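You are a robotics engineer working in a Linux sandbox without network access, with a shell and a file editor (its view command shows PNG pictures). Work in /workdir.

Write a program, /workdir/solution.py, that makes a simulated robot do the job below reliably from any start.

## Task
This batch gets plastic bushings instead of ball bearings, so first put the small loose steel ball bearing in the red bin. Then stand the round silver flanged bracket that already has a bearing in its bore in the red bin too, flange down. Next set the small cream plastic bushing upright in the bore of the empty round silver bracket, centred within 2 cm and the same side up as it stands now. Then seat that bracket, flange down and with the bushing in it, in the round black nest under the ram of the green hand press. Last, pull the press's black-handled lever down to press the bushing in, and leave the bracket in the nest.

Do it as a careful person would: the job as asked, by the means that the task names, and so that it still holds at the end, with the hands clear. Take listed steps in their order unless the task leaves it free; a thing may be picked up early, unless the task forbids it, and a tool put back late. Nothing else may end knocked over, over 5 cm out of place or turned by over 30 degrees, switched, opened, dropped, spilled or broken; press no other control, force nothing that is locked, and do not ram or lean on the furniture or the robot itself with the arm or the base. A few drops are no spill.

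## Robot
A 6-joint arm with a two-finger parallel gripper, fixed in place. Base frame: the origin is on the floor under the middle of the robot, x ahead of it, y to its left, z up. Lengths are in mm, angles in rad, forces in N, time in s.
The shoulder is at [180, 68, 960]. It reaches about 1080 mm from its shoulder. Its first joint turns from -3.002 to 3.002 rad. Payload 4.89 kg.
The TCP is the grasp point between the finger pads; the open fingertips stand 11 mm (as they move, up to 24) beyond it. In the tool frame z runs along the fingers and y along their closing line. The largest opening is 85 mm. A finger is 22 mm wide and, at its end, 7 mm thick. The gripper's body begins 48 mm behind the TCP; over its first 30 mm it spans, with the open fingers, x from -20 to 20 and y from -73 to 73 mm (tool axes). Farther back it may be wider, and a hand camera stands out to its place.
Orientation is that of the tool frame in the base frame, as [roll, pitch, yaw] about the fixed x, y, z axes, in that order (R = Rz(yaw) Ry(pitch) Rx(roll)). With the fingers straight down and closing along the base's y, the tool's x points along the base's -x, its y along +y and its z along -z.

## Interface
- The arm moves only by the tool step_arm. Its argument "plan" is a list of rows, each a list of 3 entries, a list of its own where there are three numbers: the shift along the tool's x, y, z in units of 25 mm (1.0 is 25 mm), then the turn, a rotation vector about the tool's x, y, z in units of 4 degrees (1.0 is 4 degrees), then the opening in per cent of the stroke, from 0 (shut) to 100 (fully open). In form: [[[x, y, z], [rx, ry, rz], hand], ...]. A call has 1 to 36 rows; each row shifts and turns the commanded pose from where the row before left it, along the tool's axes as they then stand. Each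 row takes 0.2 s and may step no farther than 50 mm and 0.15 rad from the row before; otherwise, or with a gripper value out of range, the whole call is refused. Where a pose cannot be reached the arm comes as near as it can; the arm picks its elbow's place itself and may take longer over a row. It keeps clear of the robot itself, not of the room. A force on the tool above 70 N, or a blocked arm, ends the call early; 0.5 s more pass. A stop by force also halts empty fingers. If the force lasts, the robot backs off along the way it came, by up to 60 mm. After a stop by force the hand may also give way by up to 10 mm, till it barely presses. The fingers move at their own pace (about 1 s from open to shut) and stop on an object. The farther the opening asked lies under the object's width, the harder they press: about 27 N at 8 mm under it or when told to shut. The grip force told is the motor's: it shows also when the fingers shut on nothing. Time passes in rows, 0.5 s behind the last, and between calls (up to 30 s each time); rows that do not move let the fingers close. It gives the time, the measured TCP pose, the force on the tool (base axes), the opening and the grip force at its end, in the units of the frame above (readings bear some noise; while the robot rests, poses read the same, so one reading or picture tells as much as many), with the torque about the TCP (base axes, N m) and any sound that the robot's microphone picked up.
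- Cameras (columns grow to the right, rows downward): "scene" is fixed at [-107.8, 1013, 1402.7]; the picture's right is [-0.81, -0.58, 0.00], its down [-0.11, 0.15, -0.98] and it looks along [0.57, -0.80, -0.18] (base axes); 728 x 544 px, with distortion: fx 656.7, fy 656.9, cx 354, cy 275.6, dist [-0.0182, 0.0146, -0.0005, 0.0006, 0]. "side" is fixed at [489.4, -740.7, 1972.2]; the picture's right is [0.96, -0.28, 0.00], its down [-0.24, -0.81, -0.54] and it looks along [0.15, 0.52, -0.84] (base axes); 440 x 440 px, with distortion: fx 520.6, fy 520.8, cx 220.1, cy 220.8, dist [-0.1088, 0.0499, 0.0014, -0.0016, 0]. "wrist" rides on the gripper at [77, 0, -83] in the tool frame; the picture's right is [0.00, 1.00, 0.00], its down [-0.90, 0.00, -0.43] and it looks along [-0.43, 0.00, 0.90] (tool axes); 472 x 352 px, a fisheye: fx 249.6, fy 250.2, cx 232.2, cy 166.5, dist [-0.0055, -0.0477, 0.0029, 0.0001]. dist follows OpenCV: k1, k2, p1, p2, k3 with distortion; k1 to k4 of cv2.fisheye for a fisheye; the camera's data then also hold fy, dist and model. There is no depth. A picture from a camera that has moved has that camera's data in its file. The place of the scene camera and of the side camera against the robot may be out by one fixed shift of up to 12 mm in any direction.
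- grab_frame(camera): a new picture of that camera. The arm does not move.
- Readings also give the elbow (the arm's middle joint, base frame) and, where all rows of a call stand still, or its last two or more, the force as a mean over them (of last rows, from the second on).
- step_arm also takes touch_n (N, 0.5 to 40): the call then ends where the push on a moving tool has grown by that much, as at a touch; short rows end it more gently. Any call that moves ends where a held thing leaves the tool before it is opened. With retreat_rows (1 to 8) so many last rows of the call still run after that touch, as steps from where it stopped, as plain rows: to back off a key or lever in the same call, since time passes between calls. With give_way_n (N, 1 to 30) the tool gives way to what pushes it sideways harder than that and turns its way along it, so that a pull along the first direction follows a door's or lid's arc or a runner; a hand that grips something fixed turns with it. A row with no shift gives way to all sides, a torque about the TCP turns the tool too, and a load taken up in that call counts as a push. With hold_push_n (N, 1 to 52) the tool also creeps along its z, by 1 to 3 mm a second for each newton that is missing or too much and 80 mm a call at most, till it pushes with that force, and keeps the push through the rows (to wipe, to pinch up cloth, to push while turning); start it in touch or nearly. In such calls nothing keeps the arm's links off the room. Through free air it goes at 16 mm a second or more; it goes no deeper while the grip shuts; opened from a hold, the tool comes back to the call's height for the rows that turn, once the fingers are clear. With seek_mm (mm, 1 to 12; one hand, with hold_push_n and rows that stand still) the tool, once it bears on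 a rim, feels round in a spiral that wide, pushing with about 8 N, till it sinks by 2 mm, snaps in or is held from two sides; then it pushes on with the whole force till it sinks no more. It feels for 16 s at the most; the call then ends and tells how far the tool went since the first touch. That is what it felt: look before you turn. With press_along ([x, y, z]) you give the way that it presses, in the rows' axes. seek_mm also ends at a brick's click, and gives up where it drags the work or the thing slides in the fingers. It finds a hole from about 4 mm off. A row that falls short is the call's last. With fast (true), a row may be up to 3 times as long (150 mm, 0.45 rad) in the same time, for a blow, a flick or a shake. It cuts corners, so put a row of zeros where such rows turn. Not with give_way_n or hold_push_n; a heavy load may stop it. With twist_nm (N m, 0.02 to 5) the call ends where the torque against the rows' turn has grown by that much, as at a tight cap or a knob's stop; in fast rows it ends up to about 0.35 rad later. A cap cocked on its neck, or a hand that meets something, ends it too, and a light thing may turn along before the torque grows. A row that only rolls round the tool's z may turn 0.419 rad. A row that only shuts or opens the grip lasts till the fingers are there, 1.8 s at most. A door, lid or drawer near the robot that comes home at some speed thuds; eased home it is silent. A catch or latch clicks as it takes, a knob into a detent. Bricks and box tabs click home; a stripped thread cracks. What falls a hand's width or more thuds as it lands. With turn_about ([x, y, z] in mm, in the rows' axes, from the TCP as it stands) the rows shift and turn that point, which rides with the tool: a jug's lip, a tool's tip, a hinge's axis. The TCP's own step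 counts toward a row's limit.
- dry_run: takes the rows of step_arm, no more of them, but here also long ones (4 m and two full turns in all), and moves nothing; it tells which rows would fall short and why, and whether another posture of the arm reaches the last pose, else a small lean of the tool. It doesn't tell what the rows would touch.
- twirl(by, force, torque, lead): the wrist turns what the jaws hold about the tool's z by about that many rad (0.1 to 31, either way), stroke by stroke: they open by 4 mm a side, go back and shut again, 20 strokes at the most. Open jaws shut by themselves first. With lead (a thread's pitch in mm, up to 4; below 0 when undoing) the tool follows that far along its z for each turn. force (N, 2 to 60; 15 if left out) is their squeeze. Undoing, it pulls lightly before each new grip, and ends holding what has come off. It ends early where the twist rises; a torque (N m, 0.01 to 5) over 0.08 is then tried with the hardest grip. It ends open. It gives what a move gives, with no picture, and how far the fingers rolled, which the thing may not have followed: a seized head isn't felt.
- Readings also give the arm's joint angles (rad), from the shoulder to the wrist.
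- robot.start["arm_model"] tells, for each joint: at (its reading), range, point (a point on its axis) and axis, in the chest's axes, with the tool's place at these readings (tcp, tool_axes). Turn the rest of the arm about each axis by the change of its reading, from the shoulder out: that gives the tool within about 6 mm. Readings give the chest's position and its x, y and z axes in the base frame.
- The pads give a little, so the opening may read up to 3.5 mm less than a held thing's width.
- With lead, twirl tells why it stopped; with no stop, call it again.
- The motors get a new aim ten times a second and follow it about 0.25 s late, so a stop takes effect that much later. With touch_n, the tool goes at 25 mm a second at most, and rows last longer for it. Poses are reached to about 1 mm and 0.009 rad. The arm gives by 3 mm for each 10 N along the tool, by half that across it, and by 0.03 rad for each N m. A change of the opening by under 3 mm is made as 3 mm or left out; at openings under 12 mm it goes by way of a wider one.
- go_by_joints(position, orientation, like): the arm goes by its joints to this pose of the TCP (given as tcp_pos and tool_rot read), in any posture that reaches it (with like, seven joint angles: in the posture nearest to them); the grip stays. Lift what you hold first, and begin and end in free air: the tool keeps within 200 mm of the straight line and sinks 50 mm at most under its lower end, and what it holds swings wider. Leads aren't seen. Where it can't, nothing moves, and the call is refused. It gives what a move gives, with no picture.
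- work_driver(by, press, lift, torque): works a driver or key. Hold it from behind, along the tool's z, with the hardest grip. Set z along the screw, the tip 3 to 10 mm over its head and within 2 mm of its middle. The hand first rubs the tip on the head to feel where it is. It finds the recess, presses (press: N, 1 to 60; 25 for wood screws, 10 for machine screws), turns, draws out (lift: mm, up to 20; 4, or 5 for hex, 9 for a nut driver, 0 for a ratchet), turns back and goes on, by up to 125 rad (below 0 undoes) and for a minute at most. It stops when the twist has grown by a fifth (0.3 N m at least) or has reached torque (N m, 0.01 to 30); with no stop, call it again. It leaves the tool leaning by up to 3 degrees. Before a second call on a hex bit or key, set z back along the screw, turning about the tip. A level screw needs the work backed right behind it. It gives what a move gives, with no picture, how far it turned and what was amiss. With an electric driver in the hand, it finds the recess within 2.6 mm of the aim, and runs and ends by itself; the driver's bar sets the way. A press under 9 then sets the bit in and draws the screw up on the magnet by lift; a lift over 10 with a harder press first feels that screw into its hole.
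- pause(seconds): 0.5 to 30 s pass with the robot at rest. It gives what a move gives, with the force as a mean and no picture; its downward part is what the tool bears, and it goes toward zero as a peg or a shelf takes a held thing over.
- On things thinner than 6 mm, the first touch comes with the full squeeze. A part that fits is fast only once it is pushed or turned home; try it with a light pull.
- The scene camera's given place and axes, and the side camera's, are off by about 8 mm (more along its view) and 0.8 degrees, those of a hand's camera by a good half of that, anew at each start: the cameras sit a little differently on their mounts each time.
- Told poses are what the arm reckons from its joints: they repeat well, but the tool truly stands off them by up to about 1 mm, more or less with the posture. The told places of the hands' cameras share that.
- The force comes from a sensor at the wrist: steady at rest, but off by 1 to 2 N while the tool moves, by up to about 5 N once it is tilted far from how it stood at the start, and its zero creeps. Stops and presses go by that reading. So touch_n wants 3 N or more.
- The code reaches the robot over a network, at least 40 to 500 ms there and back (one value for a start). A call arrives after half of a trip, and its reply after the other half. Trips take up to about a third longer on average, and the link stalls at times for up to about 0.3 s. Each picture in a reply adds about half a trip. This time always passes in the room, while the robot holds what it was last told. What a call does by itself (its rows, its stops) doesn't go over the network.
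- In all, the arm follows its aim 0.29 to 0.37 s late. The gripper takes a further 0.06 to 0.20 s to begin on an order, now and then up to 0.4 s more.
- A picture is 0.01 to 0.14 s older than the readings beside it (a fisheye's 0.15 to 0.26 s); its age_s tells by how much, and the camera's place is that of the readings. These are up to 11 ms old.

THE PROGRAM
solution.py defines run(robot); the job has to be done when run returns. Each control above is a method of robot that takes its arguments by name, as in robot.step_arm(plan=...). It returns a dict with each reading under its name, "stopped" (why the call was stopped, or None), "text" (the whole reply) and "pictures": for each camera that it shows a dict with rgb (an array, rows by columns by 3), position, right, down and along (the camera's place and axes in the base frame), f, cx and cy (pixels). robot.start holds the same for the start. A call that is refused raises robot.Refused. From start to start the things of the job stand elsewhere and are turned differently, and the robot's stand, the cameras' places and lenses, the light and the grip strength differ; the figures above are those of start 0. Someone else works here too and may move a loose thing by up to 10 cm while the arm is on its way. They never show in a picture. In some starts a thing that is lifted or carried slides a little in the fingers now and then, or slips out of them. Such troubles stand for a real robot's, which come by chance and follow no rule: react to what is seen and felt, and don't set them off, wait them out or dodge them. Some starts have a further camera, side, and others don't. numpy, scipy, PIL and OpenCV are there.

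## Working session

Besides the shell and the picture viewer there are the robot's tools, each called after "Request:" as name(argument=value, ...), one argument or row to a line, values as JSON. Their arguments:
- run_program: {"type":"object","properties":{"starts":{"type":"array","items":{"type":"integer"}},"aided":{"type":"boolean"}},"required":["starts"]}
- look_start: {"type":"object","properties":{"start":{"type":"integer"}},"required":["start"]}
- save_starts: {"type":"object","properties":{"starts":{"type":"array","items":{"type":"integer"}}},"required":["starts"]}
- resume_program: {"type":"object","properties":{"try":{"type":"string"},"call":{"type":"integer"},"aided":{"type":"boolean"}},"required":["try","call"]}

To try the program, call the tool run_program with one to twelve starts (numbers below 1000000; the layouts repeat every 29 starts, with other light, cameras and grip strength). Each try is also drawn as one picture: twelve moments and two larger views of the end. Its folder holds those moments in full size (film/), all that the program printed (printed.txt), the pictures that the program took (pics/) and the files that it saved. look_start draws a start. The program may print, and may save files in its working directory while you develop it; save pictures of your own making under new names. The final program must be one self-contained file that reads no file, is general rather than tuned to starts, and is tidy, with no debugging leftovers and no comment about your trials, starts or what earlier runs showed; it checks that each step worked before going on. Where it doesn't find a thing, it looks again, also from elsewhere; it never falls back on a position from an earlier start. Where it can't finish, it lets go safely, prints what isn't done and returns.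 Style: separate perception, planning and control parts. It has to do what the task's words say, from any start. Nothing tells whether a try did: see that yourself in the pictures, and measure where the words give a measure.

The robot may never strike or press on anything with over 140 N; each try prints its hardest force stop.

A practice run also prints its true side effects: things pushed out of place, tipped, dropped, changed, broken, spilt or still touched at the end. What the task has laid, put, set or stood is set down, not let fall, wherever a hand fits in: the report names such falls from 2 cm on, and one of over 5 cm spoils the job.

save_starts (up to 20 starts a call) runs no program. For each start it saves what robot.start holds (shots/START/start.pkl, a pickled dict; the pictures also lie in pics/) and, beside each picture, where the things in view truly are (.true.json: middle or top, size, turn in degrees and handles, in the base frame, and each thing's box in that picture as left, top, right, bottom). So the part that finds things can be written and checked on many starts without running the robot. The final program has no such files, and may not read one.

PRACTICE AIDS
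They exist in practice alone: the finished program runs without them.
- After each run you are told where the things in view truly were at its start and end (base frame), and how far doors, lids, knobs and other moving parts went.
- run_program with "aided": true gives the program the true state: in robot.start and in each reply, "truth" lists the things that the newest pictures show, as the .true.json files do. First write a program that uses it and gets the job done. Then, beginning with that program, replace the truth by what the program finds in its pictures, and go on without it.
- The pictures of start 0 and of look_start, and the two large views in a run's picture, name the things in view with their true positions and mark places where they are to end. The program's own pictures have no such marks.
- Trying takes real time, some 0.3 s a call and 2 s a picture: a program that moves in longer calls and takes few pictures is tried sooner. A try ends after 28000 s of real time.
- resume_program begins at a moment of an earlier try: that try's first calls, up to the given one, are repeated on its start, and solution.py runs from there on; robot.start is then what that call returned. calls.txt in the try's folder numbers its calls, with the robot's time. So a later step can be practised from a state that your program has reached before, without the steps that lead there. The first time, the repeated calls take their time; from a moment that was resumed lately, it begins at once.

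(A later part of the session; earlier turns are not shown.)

```bash
cd /workdir && cat src/b_perception.py
```

```text
# ======================================================================================
# Perception
# ======================================================================================

HAND_CAMERA = np.array([76.85, 0.0, -82.97])
HAND_CAMERA_AXES = np.array([[0.0, 1.0, 0.0], [-0.9027, 0.0, -0.4304], [-0.4304, 0.0, 0.9027]])
MOUNT_SCATTER = np.array([4.0, 4.0, 4.0, 0.35 * DEG, 0.35 * DEG, 0.35 * DEG])

# Stretches of the outline of one fully open finger as the hand camera sees it, in the tool's frame.
FINGER_OUTLINE = np.array([
    [[-9.7, 42.1, -24.0], [-9.7, 42.1, 4.0]],
    [[-6.0, 42.2, 9.5], [5.0, 42.1, 9.6]],
    [[7.4, 55.3, -3.9], [7.4, 55.4, -22.1]],
    [[12.2, 72.9, -44.6], [12.2, 71.1, -59.0]],
    [[11.3, 64.8, -35.4], [11.3, 68.2, -34.4]],
    [[16.8, 38.7, -56.7], [16.7, 32.9, -63.5]],
    [[9.8, 9.8, -48.7], [9.8, 16.1, -48.7]],
    [[9.7, 2.4, -50.1], [9.7, 7.9, -48.7]],
    [[12.4, 51.7, -29.0], [12.5, 54.5, -31.5]]])


@dataclass
class Shot:
    """A picture of the hand camera, with the tool's place and the opening when it was taken."""
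    picture: dict
    position: np.ndarray
    axes: np.ndarray
    opening: float


class Camera:
    """The hand's fisheye at one place. The mount is its shift and turn from where it is told to be."""

    def __init__(self, picture, position, axes, mount):
        self.focal = np.array([picture["f"], picture["fy"]])
        self.centre = np.array([picture["cx"], picture["cy"]])
        self.distortion = np.array(picture["dist"], float)
        self.position = position + mount[:3] @ axes
        self.axes = Rotation.from_rotvec(mount[3:]).as_matrix().T @ axes

    def bend(self, angles):
        return angles * np.polyval([*self.distortion[::-1], 1.0], angles ** 2)

    def project(self, points):
        local = (points - self.position) @ self.axes.T
        angles = np.arctan2(np.linalg.norm(local[..., :2], axis=-1), local[..., 2])
        radii = self.bend(np.minimum(angles, 1.3))
        return self.centre + self.focal * unit(local[..., :2]) * radii[..., None]

    def places(self, pixels, height):
        """Where the rays through pixels meet a level; far away for those that do not."""
        offsets = (pixels - self.centre) / self.focal
        table = np.linspace(0, 1.3, 400)
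        angles = np.interp(np.linalg.norm(offsets, axis=-1), self.bend(table), table)[..., None]
        rays = np.concatenate([unit(offsets) * np.sin(angles), np.cos(angles)], -1) @ self.axes
        return self.position + rays * (height - self.position[2]) / np.minimum(rays[..., 2:], -1e-3)


class View(Camera):
    """A picture of the hand camera, with the parts of it that show the room."""

    def __init__(self, shot, mount, held_spheres=()):
        picture = shot.picture
        axes = np.array([picture["right"], picture["down"], picture["along"]], float)
        super().__init__(picture, np.array(picture["position"], float), axes, mount)
        logs = np.log(cv2.GaussianBlur(picture["rgb"].astype(np.float32), (0, 0), 0.7) + 12)
        red, green, blue = np.moveaxis(logs, 2, 0)
        self.light = logs.mean(2)
        self.redness = red - np.maximum(green, blue)
        self.greenness = green - (red + blue) / 2
        self.yellowness = np.minimum(red, green) - blue

        rows, columns = np.indices(self.light.shape)
        reach = np.linalg.norm((np.dstack([columns, rows]) - self.centre) / self.focal, axis=2)
        self.clear = (reach < 0.93).astype(np.uint8)
        for *centre, radius in [*hand_spheres(shot.opening), *held_spheres]:
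            centre = shot.position + shot.axes @ centre
            if (centre - self.position) @ self.axes[2] > radius + 5:
                size = self.focal[0] * (radius + 1) / np.linalg.norm(centre - self.position)
                pixel = np.round(self.project(centre)).astype(int)
                cv2.circle(self.clear, tuple(pixel.tolist()), int(size + 1), 0, -1)

    def sample(self, image, points):
        """The image's values at a grid of points, and where the view of them is clear."""
        pixels = self.project(points).astype(np.float32)
        values = cv2.remap(image, pixels, None, cv2.INTER_CUBIC, borderMode=cv2.BORDER_REPLICATE)
        return values, cv2.remap(self.clear, pixels, None, cv2.INTER_NEAREST) > 0


def level_grid(middle, half_size, step):
    """Points on a level square; rows run along y and columns along x."""
    steps = np.arange(-int(half_size / step), int(half_size / step) + 1) * step
    return middle + np.dstack([*np.meshgrid(steps, steps), np.zeros((len(steps),) * 2)])


def fit_edges(sights, guess, scatter, reaches):
    """Adjust a model till its edges lie on those in pictures.

    Each sight is an image and a function that gives, for the model's numbers, pixels on its
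    edges and pixels a little to the brighter side of them. Returns the numbers and the share of
    the edges that were met.
    """
    numbers = guess
    for reach in reaches:
        found = []
        for image, edges_of in sights:
            pixels, beside = edges_of(numbers)
            normals = unit(beside - pixels)
            steps = np.arange(-reach - 1, reach + 1.01, 0.25)
            lines = (pixels[:, None] + steps[:, None] * normals[:, None]).astype(np.float32)
            profiles = cv2.remap(image, lines, None, cv2.INTER_CUBIC, borderValue=np.nan)
            rises = np.nan_to_num(profiles[:, 4:] - profiles[:, :-4])
            weights = np.maximum(rises - 0.7 * rises.max(1, keepdims=True), 1e-9)
            offsets = (weights * steps[2:-2]).sum(1) / weights.sum(1)
            strength = np.clip(rises.max(1) / 0.04, 0, 1) * (np.abs(offsets) < reach)
            found.append((edges_of, pixels + offsets[:, None] * normals, normals, strength))

        def misses(numbers, found=found):
            return np.concatenate([((edges_of(numbers)[0] - targets) * normals).sum(1)
                                   for edges_of, targets, normals, _ in found])

        strengths = np.concatenate([strength for *_, strength in found])
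        numbers = least_squares(
            lambda numbers: np.append(strengths * misses(numbers) / 0.3,
                                      (numbers - guess) / scatter),
            numbers, x_scale=scatter, loss="soft_l1").x
    return numbers, np.mean(strengths * (np.abs(misses(numbers)) < 1.2))


def find_mount(shots):
    """How the hand camera truly sits, from the outline of the open fingers in its pictures."""
    mean = np.mean([shot.picture["rgb"] for shot in shots], axis=(0, 3)).astype(np.float32)
    told = np.mean([(shot.picture["position"] - shot.position) @ shot.axes for shot in shots], 0)
    image = cv2.GaussianBlur(np.log(mean + 25), (0, 0), 0.8)
    points = np.linspace(FINGER_OUTLINE[:, 0], FINGER_OUTLINE[:, 1], 6, axis=1).reshape(-1, 3)
    onward = 0.3 * np.repeat(unit(FINGER_OUTLINE[:, 1] - FINGER_OUTLINE[:, 0]), 6, axis=0)
    mirror = np.array([1, -1, 1])
    points, onward = np.vstack([points, points * mirror]), np.vstack([onward, -onward * mirror])

    def outline(mount, shifts=0.0):
        camera = Camera(shots[0].picture, told, HAND_CAMERA_AXES, mount)
        pixels = camera.project(points - shifts)
        along = unit(camera.project(points + onward - shifts) - pixels)
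        return pixels, pixels + along[..., ::-1] * [1, -1]

    fine = np.arange(-9, 9.1, 0.75)
    shifts = np.array(list(product(fine, fine, fine[::2])))
    sides = outline(np.zeros(6), (shifts @ HAND_CAMERA_AXES)[:, None])
    dark, bright = (cv2.remap(image, (side - (sides[1] - sides[0]) / 2).astype(np.float32), None,
                              cv2.INTER_LINEAR, borderMode=cv2.BORDER_REPLICATE) for side in sides)
    shift = shifts[np.argmax(np.clip(bright - dark, -0.06, 0.06).sum(1))]
    return fit_edges([(image, outline)], np.append(shift, np.zeros(3)), MOUNT_SCATTER,
                     (4, 2.5, 1.5, 1.5))


def likeness(image, clear, pattern, extent):
    """The correlation of an image's clear parts with a pattern, for every place of the pattern."""
    def spread(values, weights):
        return cv2.filter2D(values * clear, -1, weights * extent, borderType=cv2.BORDER_CONSTANT)

    count = spread(1.0, 1.0) + 1e-6
    mean, mean_pattern = spread(image, 1.0) / count, spread(1.0, pattern) / count
    both = spread(image, pattern) / count - mean * mean_pattern
    scatter = spread(image ** 2, 1.0) / count - mean ** 2
    scatter_pattern = spread(1.0, pattern ** 2) / count - mean_pattern ** 2
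    seen = np.minimum(count / (0.5 * extent.sum()), 1)
    return seen * both / np.sqrt((np.abs(scatter) + 0.001) * (np.abs(scatter_pattern) + 0.02))


def find_press(view, middle, reach, step, yaws):
    """The press's green base with the dark nest on it, at the bench's edge over the green floor.

    Returns the press's frame and how well the picture bears it out, up to 1.
    """
    grid = level_grid(middle * [1, 1, 0] + PRESS_BASE_Z * UP, reach + 300, step)
    green, clear = view.sample(view.greenness, grid)
    paint = green + view.sample(view.yellowness, grid)[0]
    green, paint = (np.clip(image, -0.2, 0.6).astype(float) for image in (green, paint))
    within = np.linalg.norm((grid - middle)[..., :2], axis=2) <= reach
    best, best_score = None, -np.inf
    for yaw in yaws:
        u, v, _ = np.moveaxis(level_grid(np.zeros(3), 360, step) @ turn_z(yaw), 2, 0)
        base = (u > -84) & (np.abs(v) < 82) & (np.hypot(u, v) > NEST_RADIUS + 2)
        around_base = (u > -110) & (u < 100) & (np.abs(v) < 125)
        along_edge = (u > -230) & (u < -60) & (np.abs(v) < 300)
        scores = within * (likeness(paint, clear, 1.0 * base, 1.0 * around_base)
                           + likeness(green, clear, 1.0 * (u < -148), 1.0 * along_edge)) / 2
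        if scores.max() > best_score:
            x, y, _ = grid[np.unravel_index(np.argmax(scores), scores.shape)]
            best, best_score = Frame(x, y, yaw), scores.max()
    return best, best_score


def measure_press(views, press):
    """The press's frame, from the outline of the nest and the front edge of the bench."""
    def nest_outline(view):
        angles = np.arange(0, 360, 7.5) * DEG
        outward = np.column_stack([np.cos(angles), np.sin(angles), np.zeros(len(angles))])
        facing = outward @ unit((view.position - press.origin) * [1, 1, 0])
        points = NEST_RADIUS * outward + np.where(facing > 0.2, PRESS_BASE_Z, NEST_Z)[:, None] * UP
        return lambda numbers: [view.project(Frame(*numbers[:3]).origin + points + aside * outward)
                                for aside in (0, 0.3)]

    def bench_edge(view):
        points = np.array([(BENCH_DEPTH[0], v, BENCH_Z) for v in np.linspace(-250, 550, 41)])
        return lambda numbers: [
            view.project(Frame(*numbers[:3]).to_base(points + [numbers[3] - aside, 0, 0]))
            for aside in (0, 0.3)]

    sights = [(views[0].light, bench_edge(views[0]))]
    sights += [(view.greenness, nest_outline(view)) for view in views]
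    numbers, met = fit_edges(sights, np.array([press.x, press.y, press.yaw, 0.0]),
                             np.array([10, 10, 3 * DEG, 3]), (7, 4, 2.5, 1.5))
    return Frame(*numbers[:3]), met


class BinOutline:
    """The outline of the red patch over the bench in one picture, as rays that graze the bin."""

    HEIGHTS = [*np.linspace(BENCH_Z, BIN_RIM_Z - 6, 5), BIN_RIM_Z - 5, BIN_RIM_Z]
    HALF_SIZES = np.array([BIN_BODY] * 5 + [BIN_OUTER] * 2)[:, None]

    def __init__(self, view, press):
        self.hits = None
        places = view.places(np.dstack(np.indices(view.light.shape)[::-1]), BENCH_Z + 40)
        region = over_bench(press, places, (0, 130)) & (view.clear > 0)
        red = region & (view.redness > 0.45)
        if red.sum() < 600 or view.position[2] < BIN_RIM_Z + 40:
            return
        mask = region & (view.redness > 0.45 * np.median(view.redness[red]))
        mask = cv2.morphologyEx(mask.astype(np.uint8), cv2.MORPH_OPEN, np.ones((3, 3)))
        lines = cv2.findContours(mask, cv2.RETR_EXTERNAL, cv2.CHAIN_APPROX_NONE)[0]
        largest = max(map(cv2.contourArea, lines), default=0)
        pixels = [line[:, 0] for line in lines if cv2.contourArea(line) > max(largest / 8, 300)]
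        pixels = np.vstack([np.zeros((0, 2), int), *pixels])
        inner = cv2.erode(region.astype(np.uint8), np.ones((7, 7)), borderValue=0)
        pixels = pixels[inner[pixels[:, 1], pixels[:, 0]] > 0]
        if len(pixels) >= 80:
            pixels = pixels[::1 + len(pixels) // 200]
            self.hits = np.array([view.places(pixels, height) for height in self.HEIGHTS])
            self.middle = np.median(places[red], axis=0)

    def misses(self, frame):
        """How far each ray passes outside the bin, were it to stand there."""
        beyond = np.abs(frame.to_local(self.hits)[..., :2]) - self.HALF_SIZES
        return (np.linalg.norm(np.maximum(beyond, 0), axis=2) + np.minimum(beyond.max(2), 0)).min(0)

    def contradicts(self, frame):
        return self.hits is not None and np.mean(self.misses(frame) > 7) > 0.1

    def confirms(self, frame):
        return (self.hits is not None and not self.contradicts(frame)
                and np.mean(np.abs(self.misses(frame)) < 5) > 0.5)

    def fit(self, known=None):
        """The bin's frame, if three of its sides show."""
        if self.hits is None:
            return None
        guesses = [(*self.middle[:2], yaw) for yaw in np.arange(0, 180, 30) * DEG]
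        if known and self.confirms(known):
            guesses = [(known.x, known.y, known.yaw)]
        fits = []
        for numbers in guesses:
            for scale in (12.0, 2.0):
                fit = least_squares(lambda numbers: self.misses(Frame(*numbers)), numbers,
                                    x_scale=[1, 1, 0.01], loss="cauchy", f_scale=scale, max_nfev=15)
                numbers = fit.x
            fits.append(fit)
        frame = Frame(*min(fits, key=lambda fit: fit.cost).x)
        grazing = np.abs(self.misses(frame)) < 3
        local = frame.to_local(self.hits[-1, grazing])[:, :2]
        at_ends = np.argmax(np.abs(local) - BIN_OUTER, axis=1) == 0
        sides = np.bincount(2 * at_ends + (np.where(at_ends, *local.T) > 0), minlength=4)
        good = grazing.mean() > 0.6 and np.sort(sides)[1] >= 8 and not self.contradicts(frame)
        return frame if good else None


class RoundMarks:
    """Measures, for every place on a patch of a level surface, how well round marks fit there."""

    def __init__(self, view, middle, reach):
        self.view = view
        self.step = max(0.4 * np.linalg.norm(middle - view.position) / view.focal[0], 0.4)
        self.step = max(self.step, reach / 130)
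        self.grid = level_grid(middle, reach + 30, self.step)
        self.toward = np.arctan2(*(view.position - middle)[1::-1])
        self.layers = {}

    def layer(self, height):
        """The picture laid on a level: its light, its edges by direction, and where it is clear."""
        if height not in self.layers:
            view, edges, power = self.view, 0.0, 0.0
            for image in (1.5 * view.greenness, view.light):
                values, clear = view.sample(image, self.grid + height * UP)
                slope_y, slope_x = np.gradient(values, self.step)
                edges = edges + (slope_x + 1j * slope_y) ** 2
                power = power + slope_x ** 2 + slope_y ** 2
            size = np.sqrt(power) + 1e-6
            noise = 2.5 * np.median(size[clear]) + 0.004 if clear.any() else 1.0
            self.layers[height] = values, clear * edges / (size * (size + noise)), clear
        return self.layers[height]

    def ring(self, radius, width, side=0):
        """Weights on a ring, on its near (1) or far (-1) side or all round, and their bearings."""
        offsets = level_grid(np.zeros(3), radius + 3 * width + self.step, self.step)
        angles = np.arctan2(offsets[..., 1], offsets[..., 0])
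        weights = np.exp(-0.5 * ((np.linalg.norm(offsets, axis=2) - radius) / width) ** 2)
        weights *= np.clip(1 + 3 * side * np.cos(angles - self.toward), 0, 2)
        return weights / weights.sum(), angles

    @staticmethod
    def spread(image, weights):
        return cv2.filter2D(image.astype(np.float32), -1, weights.astype(np.float32))

    def edge(self, radius, height, side=0):
        """Near 1 where a circular edge lies around the place, near 0 elsewhere."""
        _, edges, clear = self.layer(height)
        weights, angles = self.ring(radius, max(0.5, 0.7 * self.step), side)
        fit = (self.spread(edges.real, weights * np.cos(2 * angles))
               + self.spread(edges.imag, weights * np.sin(2 * angles)))
        return fit / np.maximum(self.spread(clear, weights), 0.6)

    def tone(self, radius, height, width=1.5):
        """The mean light on a ring around the place."""
        light, _, clear = self.layer(height)
        weights, _ = self.ring(radius, width)
        return (self.spread((light - light.mean()) * clear, weights)
                / np.maximum(self.spread(clear, weights), 0.02) + light.mean())

    def peak(self, scores, at):
        """The place of a peak, finer than the grid."""
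        near = tuple(slice(index - 2, index + 3) for index in at)
        weights = np.maximum(scores[near] - 0.9 * scores[at], 0)
        return np.tensordot(weights, self.grid[near], 2) / weights.sum()


def find_tape(view, press):
    """The stack of cream tape rolls to the right of the press, if it shows."""
    marks = RoundMarks(view, press.to_base([40, -240, BENCH_Z]), 170)
    top = TAPE_TOP_Z - BENCH_Z
    scores = (marks.edge(TAPE_HOLE, top) + marks.edge(TAPE_RADIUS, top, -1)
              + marks.edge(TAPE_RADIUS, 0, 1)) / 3
    scores *= press.to_local(marks.grid)[..., 1] < -120
    x, y, _ = marks.grid[np.unravel_index(np.argmax(scores), scores.shape)]
    return Frame(x, y, 0.0) if scores.max() > 0.3 else None


@dataclass
class Sighting:
    kind: Kind
    foot: np.ndarray
    score: float


def find_parts(view, middle, reach, blocks, least=0.3):
    """The parts that stand upright near a place and at its height, the surest first."""
    marks = RoundMarks(view, middle, reach)
    edge, tone = marks.edge, marks.tone
    flange = (2 * edge(24, 4) + edge(23.7, 0, 1)) / 3
    bore = (2 * edge(11, BOSS_HEIGHT) + edge(14.3, BOSS_HEIGHT)) / 3
    inner_race = (edge(3.6, LOADED.height) + edge(6.2, LOADED.height)) / 2
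    outer_race = (edge(8.6, LOADED.height) + edge(10.7, LOADED.height, -1)) / 2
    bracket = 0.6 * flange + 0.4 * np.maximum(bore, (inner_race + outer_race) / 2)
    core = tone(0, 21, 2) - tone(19, 4)

    bearing = (sum(edge(radius, 8) for radius in (3.3, 6.2, 8.6, 10.8)) + edge(10.5, 0, 1)) / 5
    bushing = (edge(10, 0, 1) + edge(10.6, 4, 1) + edge(10.5, 2) + edge(7, 16, -1)) / 4
    bearing *= np.clip((tone(16, 4) - tone(0, 8, 1.3)) / 0.2 + 0.5, 0, 1)
    bushing *= np.clip((tone(0, 14, 3) - tone(17, 6)) / 0.4, 0, 1)

    def bracket_kind(at):
        if core[at] > 0.05:
            return FITTED
        return LOADED if (inner_race[at] - 0.31) / 0.2 - (core[at] + 0.8) / 0.8 > 0 else EMPTY

    found = []
    open_ = np.linalg.norm(marks.grid - middle, axis=2) <= reach
    for scores, kind_at in ((bracket * (flange > 0.7 * least), bracket_kind),
                            (np.maximum(bearing, bushing),
                             lambda at: BEARING if bearing[at] > bushing[at] else BUSHING)):
        peaks = (scores > least) & (scores == cv2.dilate(scores, np.ones((5, 5)))) & open_
        for at in sorted(zip(*np.nonzero(peaks)), key=lambda at, scores=scores: -scores[at]):
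            kind, foot = kind_at(at), marks.peak(scores, at)
            sight = np.linspace(foot + 8 * UP, view.position, 40)[None]
            if (distance_to_blocks(sight, np.zeros(1), blocks)[0] > 2
                    and all(np.linalg.norm(foot - other.foot) > 0.8 * (other.kind.radius + kind.radius)
                            for other in found)):
                found.append(Sighting(kind, foot, float(scores[at])))
    return sorted(found, key=lambda sighting: -sighting.score)
```

```bash
cd /workdir && cat src/c_planning.py
```

```text
# ======================================================================================
# Planning
# ======================================================================================
# A pose is [x, y, z, heading, tilt, roll] of the TCP. With no tilt the fingers point down;
# a tilt leans them forward along the heading, with the camera trailing below; the roll turns
# the tool about its own axis. Paths run straight in these six numbers, so that a held part
# stays upright between two poses of equal tilt.

FINGERS_DOWN = np.diag([-1.0, 1.0, -1.0])
STROKE = 85.0
TRAVEL_MARGIN = 16.0     # room kept around the robot on its way
WORK_MARGIN = 3.0        # room kept around the hand at a part
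HOVER = 34.0             # height of the last look over a grasp
NEST_TILT = 45 * DEG     # keeps the hand clear of both the bench and the ram
HANDLE_OPENING, HANDLE_STANDOFF = 56.0, 75.0


def make_pose(position, heading, tilt=0.0, roll=0.0):
    return np.array([*position, heading, tilt, roll], float)


def shifted(pose, shift):
    return pose + np.concatenate([shift, np.zeros(3)])


def tool_axes(poses):
    poses = np.asarray(poses)
    angles = poses[..., 3:] * [1, -1, -1]
    return Rotation.from_euler("ZYZ", angles).as_matrix() @ FINGERS_DOWN


def poses_from_axes(positions, axes):
    """Poses for a run of well tilted tool frames, with no jumps in their angles."""
    heading, tilt, roll = Rotation.from_matrix(axes @ FINGERS_DOWN).as_euler("ZYZ").T
    angles = np.column_stack([wrap(heading + np.pi), tilt, wrap(np.pi - roll)])
    return np.hstack([positions, np.unwrap(angles, axis=0)])


def sample_path(corners, stride, turn):
    """Poses along a path, at most a stride and a turn apart."""
    poses = [corners[0]]
    for start, end in zip(corners, corners[1:]):
        change = end - start
        count = max(np.linalg.norm(change[:3]) / stride, np.abs(change[3:]).sum() / turn, 1)
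        poses.extend(np.linspace(start, end, int(np.ceil(count)) + 1)[1:])
    return np.array(poses)


def grip_point(kind, tilt):
    """Where the middle of a held part's foot lies, in the tool's frame."""
    corner = 10.0 * np.clip(tilt / (30 * DEG), -1, 1)
    lowest = np.array([corner, 0.0, fingertip_reach(np.mean(kind.widths))])
    rise = kind.tip_height + (11.0 - abs(corner)) * abs(np.sin(tilt))
    return lowest + rise * np.array([np.sin(tilt), 0.0, np.cos(tilt)])


def pose_holding(foot, heading, tilt, in_hand):
    """The pose that puts a part, lying at in_hand in the tool's frame, on a given spot."""
    pose = make_pose(foot, heading, tilt)
    return shifted(pose, -tool_axes(pose) @ in_hand)


def part_spheres(kind, tilt, in_hand):
    """Spheres that fill a held part, in the tool's frame."""
    angles = np.arange(12) * 30 * DEG
    ring = np.column_stack([np.cos(angles), np.sin(angles), np.zeros(12)])
    points = np.vstack([ring * (kind.radius - 4) + 4 * UP, ring * 6 + (kind.height - 4) * UP])
    points = points @ tool_axes(make_pose(np.zeros(3), 0.0, tilt)) + in_hand
    return np.column_stack([points, np.full(len(points), 4.0)])


class Kinematics:
    """The arm in the posture it starts in: elbow up, wrist beside the forearm."""

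    def __init__(self, start):
        model = start["arm_model"]
        base, shoulder, _, elbow, wrist, knuckle, flange = np.array(model["point"], float)
        sideways, outward = np.array(model["axis"][1]), -np.array(model["axis"][5])
        self.base = np.array(start["chest position"]) + base
        self.upper_arm = np.linalg.norm(np.cross(elbow - shoulder, sideways))
        self.forearm = np.linalg.norm(np.cross(wrist - elbow, sideways))
        self.offsets = [(point - base) @ sideways for point in (shoulder, elbow, knuckle)]
        self.wrist_link = (flange - knuckle) @ outward
        self.tool_length = (model["tcp"] - knuckle) @ np.array(model["tool_axes"][2])
        self.limits = np.delete(np.array(model["range"]), 2, axis=0) + [0.12, -0.12]
        self.limits[2, 0] = 0.3                      # elbow short of stretched
        self.limits[4] = 0.35, np.pi - 0.35          # wrist short of its singular line

    def solve(self, poses):
        """Joint angles, whether they are allowed, and spheres that fill the arm's links."""
        axes = tool_axes(poses)
        centre = poses[:, :3] - self.tool_length * axes[:, :, 2] - self.base
        spread = self.offsets[2] / np.maximum(np.hypot(centre[:, 0], centre[:, 1]), 1e-6)
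        swing = wrap(np.arctan2(centre[:, 1], centre[:, 0]) - np.arcsin(np.minimum(spread, 1)))
        radial = np.column_stack([np.cos(swing), np.sin(swing), np.zeros(len(swing))])
        sideways = np.cross(UP, radial)
        outward = unit(np.cross(axes[:, :, 2], sideways))
        knuckle = centre - self.wrist_link * outward
        out, high = (knuckle * radial).sum(1), knuckle[:, 2]
        fold = ((out ** 2 + high ** 2 - self.upper_arm ** 2 - self.forearm ** 2)
                / (2 * self.upper_arm * self.forearm))
        bend = np.arccos(np.clip(fold, -1, 1))
        lean = np.arctan2(out, high) - np.arctan2(
            self.forearm * np.sin(bend), self.upper_arm + self.forearm * np.cos(bend))
        pitch = np.arctan2(-outward[:, 2], (outward * radial).sum(1))
        joints = np.column_stack([
            swing, lean, bend, wrap(lean + bend - pitch - 1.8) + 1.8,
            np.arccos(np.clip((axes[:, :, 2] * sideways).sum(1), -1, 1)),
            np.arctan2((axes[:, :, 1] * outward).sum(1), -(axes[:, :, 0] * outward).sum(1))])
        allowed = ((joints > self.limits[:, 0]) & (joints < self.limits[:, 1])).all(1)
        allowed &= spread < 0.7

        upper = self.upper_arm * (np.sin(lean)[:, None] * radial + np.cos(lean)[:, None] * UP)
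        shoulder, elbow = self.offsets[0] * sideways, upper + self.offsets[1] * sideways
        wrist = knuckle + (self.offsets[1] - self.offsets[2]) * sideways
        links = [(shoulder + upper / 2, shoulder + upper, 4, 72), (elbow, elbow, 1, 72),
                 (elbow, wrist + 22 * unit(wrist - elbow), 10, 61),
                 (wrist - 12 * sideways, knuckle + 12 * sideways, 5, 54),
                 (knuckle - 16 * outward, centre + 4 * outward, 4, 53),
                 (centre - 18 * axes[:, :, 2], centre + 20 * axes[:, :, 2], 2, 53)]
        centres = np.concatenate([np.linspace(a, b, n, axis=1) for a, b, n, _ in links], axis=1)
        radii = np.concatenate([np.full(n, radius) for _, _, n, radius in links])
        return joints, allowed, centres + self.base, radii

    def unwound(self, pose, like):
        """The same pose, its angles chosen so that the last joint need not pass its stop."""
        joints = self.solve(np.array([pose, like]))[0]
        pose = pose.copy()
        pose[5] = like[5] + wrap(pose[5] - like[5])
        wound = [q[5] - q[0] + p[3] - p[5] for q, p in zip(joints, (pose, like))]
        pose[3] -= 2 * np.pi * np.round((wound[0] - wound[1]) / (2 * np.pi))
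        return pose

    def bearing_of(self, point):
        """The heading that points from the robot to a place."""
        return np.arctan2(point[1] - self.base[1], point[0] - self.base[0])


class Planner:
    """Chooses grasps, places and ways that the arm reaches with room to spare."""

    def __init__(self, kinematics, scene):
        self.arm, self.scene = kinematics, scene
        self.random = np.random.default_rng(0)

    def room(self, poses, spheres, blocks, floor=None):
        """The least gap around the robot at each pose; far below zero where out of reach."""
        poses = np.atleast_2d(poses)
        gaps = np.full(len(poses), -1000.0)
        _, allowed, links, link_radii = self.arm.solve(poses)
        for chosen in np.array_split(np.flatnonzero(allowed), 1 + allowed.sum() // 400):
            if not len(chosen):
                continue
            hand = (poses[chosen, None, :3]
                    + spheres[:, :3] @ tool_axes(poses[chosen]).transpose(0, 2, 1))
            centres = np.concatenate([hand, links[chosen]], axis=1)
            radii = np.concatenate([spheres[:, 3], link_radii])
            gap = distance_to_blocks(centres, radii, blocks)
            to_forearm = np.linalg.norm(hand[:, ::6, None] - links[chosen, None, :13], axis=3)
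            gap = np.minimum(gap, to_forearm.min((1, 2)) - 80)
            headroom = centres[..., 2] - radii - BENCH_Z
            if floor is None:
                headroom = headroom[:, radii > 10]
            gaps[chosen] = np.minimum(gap, headroom.min(1) + (floor or 0.0))
        return gaps

    def room_along(self, corners, spheres, blocks, floor=None):
        poses = sample_path(corners, 12.0, 0.08)
        if len(poses) > 1 and np.abs(np.diff(self.arm.solve(poses)[0], axis=0)).max() > 0.45:
            return -1000.0
        return self.room(poses, spheres, blocks, floor).min()

    def room_in_descent(self, poses, spheres, blocks, heights):
        """The least gap on the way straight down to each pose."""
        gaps = self.room(poses, spheres, blocks)
        for height in heights:
            open_ = gaps > 0
            if open_.any():
                above = shifted(poses[open_], height * UP)
                gaps[open_] = np.minimum(gaps[open_], self.room(above, spheres, blocks))
        return gaps

    def merit(self, poses, gaps, enough=14.0):
        """Favours room, then an upright hand, a bent elbow and an unwound wrist."""
        joints = self.arm.solve(poses)[0]
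        merit = (np.minimum(gaps, enough) - 0.12 * np.abs(poses[:, 4]) / DEG
                 - 14 * np.maximum(0.65 - joints[:, 2], 0) - 0.7 * np.abs(joints[:, 5]))
        return np.where(gaps >= WORK_MARGIN, merit, -np.inf)

    # ---- ways ----

    def lifted_clear(self, pose, spheres, blocks):
        """The lowest pose straight over this one that has room to travel."""
        stack = np.array([shifted(pose, height * UP) for height in np.arange(0, 170, 8.0)])
        gaps = self.room(stack, spheres, blocks, floor=0.0)
        blocked = np.flatnonzero(gaps < min(gaps[0], WORK_MARGIN) - 2)
        gaps = np.minimum(gaps[:blocked[0]] if len(blocked) else gaps, TRAVEL_MARGIN + 3)
        best = int(np.argmax(gaps))
        return stack[best], gaps[best]

    def way(self, start, goal, spheres, blocks):
        """Corners of a free path from one pose to another."""
        goal = self.arm.unwound(goal, start)
        first, first_gap = self.lifted_clear(start, spheres, blocks)
        last, last_gap = self.lifted_clear(goal, spheres, blocks)
        if last_gap < WORK_MARGIN:
            raise Trouble("the place is out of reach")
        margin = min(TRAVEL_MARGIN, first_gap - 1, last_gap - 1)
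        for detours in (self.plain_detours(first, last), self.random_detours(first, last)):
            for between in sorted(detours, key=lambda via: self.length([first, *via, last])):
                if between and self.room(np.array(between), spheres, blocks, 0.0).min() < margin:
                    continue
                if self.room_along([first, *between, last], spheres, blocks, 0.0) >= margin:
                    return [start, first, *between, last, goal]
        raise Trouble("no free way was found")

    @staticmethod
    def length(corners):
        steps = np.diff(corners, axis=0)
        return np.linalg.norm(steps[:, :3], axis=1).sum() + 12 * (np.abs(steps).sum(1) > 1).sum()

    def plain_detours(self, first, last):
        """Ways that rise, draw back from the press and the shelf, or do both."""
        press = self.scene.press

        def moved(pose, height, depth):
            u, v, z = press.to_local(pose[:3])
            return make_pose(press.to_base([min(u, depth), v, max(z, height)]), *pose[3:])

        yield []
        for height in (0, 835, 865, 895, 930, 980):
            for depth in (np.inf, 40, -40, -120, -200, -280):
                rise, sink = moved(first, height, np.inf), moved(last, height, np.inf)
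                out, back = moved(first, height, depth), moved(last, height, depth)
                yield from ([rise, out, back, sink], [rise, out, sink], [rise, back, sink])

    def random_detours(self, first, last):
        for _ in range(250):
            between = [first + share * (last - first) for share in np.sort(self.random.random(2))]
            for pose in between:
                pose[:4] += self.random.normal([0, 0, 60, 0], [130, 130, 80, 0.4])
            yield between

    # ---- grasps and places ----

    def best_headings(self, kind, foot, tilt, in_hand=None, without=()):
        """Poses that hold a part on a spot with a given tilt, and their merits."""
        in_hand = grip_point(kind, tilt) if in_hand is None else in_hand
        headings = self.arm.bearing_of(foot) + np.arange(-180, 180, 7.5) * DEG
        poses = np.array([pose_holding(foot, heading, tilt, in_hand) for heading in headings])
        blocks = obstacles(self.scene, without=(kind, *without))
        gaps = self.room_in_descent(poses, hand_spheres(kind.opening), blocks, (15, HOVER, 60, 95))
        return poses, self.merit(poses, gaps)

    def bin_places(self, kind, tilt, in_hand=None, keep_off=()):
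        """Spots in the bin for a part held with a given tilt: poses, merits and the spots."""
        in_hand = grip_point(kind, tilt) if in_hand is None else in_hand
        span = BIN_INNER - kind.radius - 12
        spots = self.scene.bin.to_base([(u, v, BIN_FLOOR_Z)
                                        for u in np.linspace(-span[0], span[0], 7)
                                        for v in np.linspace(-span[1], span[1], 5)])
        for other in keep_off:
            spots = spots[np.linalg.norm(spots - other, axis=1) > 48]
        headings = self.scene.bin.yaw + np.arange(0, 360, 15) * DEG
        turned = np.array([pose_holding(np.zeros(3), h, tilt, in_hand) for h in headings])
        spots = np.repeat(spots, len(turned), axis=0)
        poses = np.tile(turned, (len(spots) // len(turned), 1))
        poses[:, :3] += spots
        spheres = np.vstack([hand_spheres(kind.opening), part_spheres(kind, tilt, in_hand)])
        blocks = obstacles(self.scene, without=(kind,))
        gaps = self.room_in_descent(poses, spheres, blocks, (40, 95))
        return poses, self.merit(poses, gaps, enough=18.0), spots

    def grasp(self, kind, merit_of_place, tilts=(0, 8, 15, 22, -8, -15, -22, 30, -30)):
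        """The grasp that does best over both taking the part and setting it down."""
        best, best_merit = None, -np.inf
        for tilt in np.array(tilts) * DEG:
            poses, merits = self.best_headings(kind, self.scene.parts[kind], tilt)
            if merits.max() > best_merit:
                merit = min(merits.max(), merit_of_place(tilt))
                if merit > best_merit:
                    best, best_merit = poses[np.argmax(merits)], merit
        if best is None:
            raise Trouble(f"the hand has no room to take the {kind.label}")
        return best

    def free_spots(self, kind):
        """Open places on the bench, in front of the shelf, the roomiest first."""
        spots = self.scene.press.to_base([(u, v, BENCH_Z) for u in (-30, 10, 50)
                                          for v in range(150, 620, 30)])
        blocks = obstacles(self.scene, without=(kind,))
        gaps = distance_to_blocks(spots[:, None] + 6 * UP, np.zeros(1), blocks, horizon=110.0)
        away = np.linalg.norm(spots - self.scene.parts.get(kind, spots[0]), axis=1)
        order = np.argsort(0.03 * away - gaps)
        return spots[order][gaps[order] > kind.radius + 15]

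    def nest_approach(self, in_hand):
        """Poses before the press, over the nest and seated in it, for the held bracket."""
        press = self.scene.press
        spheres = hand_spheres(EMPTY.opening)
        blocks = obstacles(self.scene, without=(EMPTY, BUSHING))
        best, best_merit = None, -np.inf
        for offset in np.arange(-60, 31, 10) * DEG:
            heading = press.yaw + offset
            seated = pose_holding(press.to_base([0, 0, NEST_Z]), heading, NEST_TILT, in_hand)
            over = shifted(seated, (NEST_RIM + 7) * UP)
            before = shifted(over, turn_z(heading) @ [-125, 0, 8])
            gap = self.room_along([before, over, seated], spheres, blocks)
            merit = self.merit(seated[None], np.array([gap]))[0] - 3 * abs(offset)
            if merit > best_merit:
                best, best_merit = (before, over, seated), merit
        if best is None:
            raise Trouble("the hand cannot reach the nest")
        return best

    def lever_arc(self, angles, around, slant, flip):
        """Poses that turn with the handle, with one finger before it and one behind."""
        press = self.scene.press
        swings = Rotation.from_rotvec(np.outer(LEVER_LEAN - angles, [0, 1, 0])).as_matrix()
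        pointing = turn_z(-around) @ [np.sin(slant), 0.0, -np.cos(slant)]
        closing = turn_z(-around) @ [0.0, flip, 0.0]
        grip = np.column_stack([np.cross(closing, pointing), closing, pointing])
        positions = press.to_base(LEVER_PIVOT + swings @ (HANDLE_REACH * UP + 2 * pointing))
        return poses_from_axes(positions, turn_z(press.yaw) @ swings @ grip)

    def lever_grip(self):
        """How far round the handle, how slanted and which side up the hand holds it."""
        blocks, spheres = obstacles(self.scene, lever=False), hand_spheres(HANDLE_OPENING)
        best, best_merit = None, -np.inf
        for grip in product(np.arange(35, 76, 5) * DEG, np.arange(70, 91, 5) * DEG, (1, -1)):
            arc = self.lever_arc(np.linspace(0, LEVER_TRAVEL, 11), *grip)
            corners = np.array([backed_off(arc[0], HANDLE_STANDOFF), *arc])
            joints, allowed = self.arm.solve(corners)[:2]
            merit = grip[0] + 1.5 * min(joints[:, 2].min(), 0.7) + np.sin(joints[:, 4]).min()
            merit -= max(np.abs(joints[:, 5]).max() - 2.5, 0)
            if allowed.all() and merit > best_merit:
                if self.room_along(corners, spheres, blocks) > 12:
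                    best, best_merit = grip, merit
        if best is None:
            raise Trouble("the arm cannot follow the lever")
        return best

    def viewpoint(self, target, distance, opening, prefer=None, steep=28 * DEG):
        """A pose from which the hand camera has a clear view down on a place."""
        prefer = self.scene.press.yaw if prefer is None else prefer
        poses, costs = [], []
        for offset in np.arange(-150, 151, 15) * DEG:
            for slope in steep + np.array([-20, -10, 0, 10, 20]) * DEG:
                for tilt in np.array([0, 15, 30, 45]) * DEG:
                    pose = make_pose(target, prefer + offset, tilt)
                    eye = turn_z(pose[3]) @ [-np.sin(slope), 0, np.cos(slope)] * distance
                    if 2 * DEG < slope - tilt < 40 * DEG:
                        poses.append(shifted(pose, eye - tool_axes(pose) @ HAND_CAMERA))
                        costs.append(abs(offset) + 2 * abs(slope - steep) + tilt)
        poses, blocks = np.array(poses), obstacles(self.scene)
        gaps = self.room(poses, hand_spheres(opening), blocks, floor=0.0)
        eyes = poses[:, :3] + tool_axes(poses) @ HAND_CAMERA
        sight = np.linspace(target + 4 * UP, eyes, 30, axis=1)[:, 1:]
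        tall = blocks[blocks[:, 2] + blocks[:, 5] > BENCH_Z + 30]
        hidden = np.maximum(26 - distance_to_blocks(sight, np.zeros(1), tall), 0)
        costs = np.where(gaps > TRAVEL_MARGIN + 4, np.array(costs) + 0.15 * hidden, np.inf)
        if np.isinf(costs.min()):
            raise Trouble("no place to look from")
        return poses[np.argmin(costs)]


def backed_off(pose, distance):
    return shifted(pose, -distance * tool_axes(pose)[:, 2])
```

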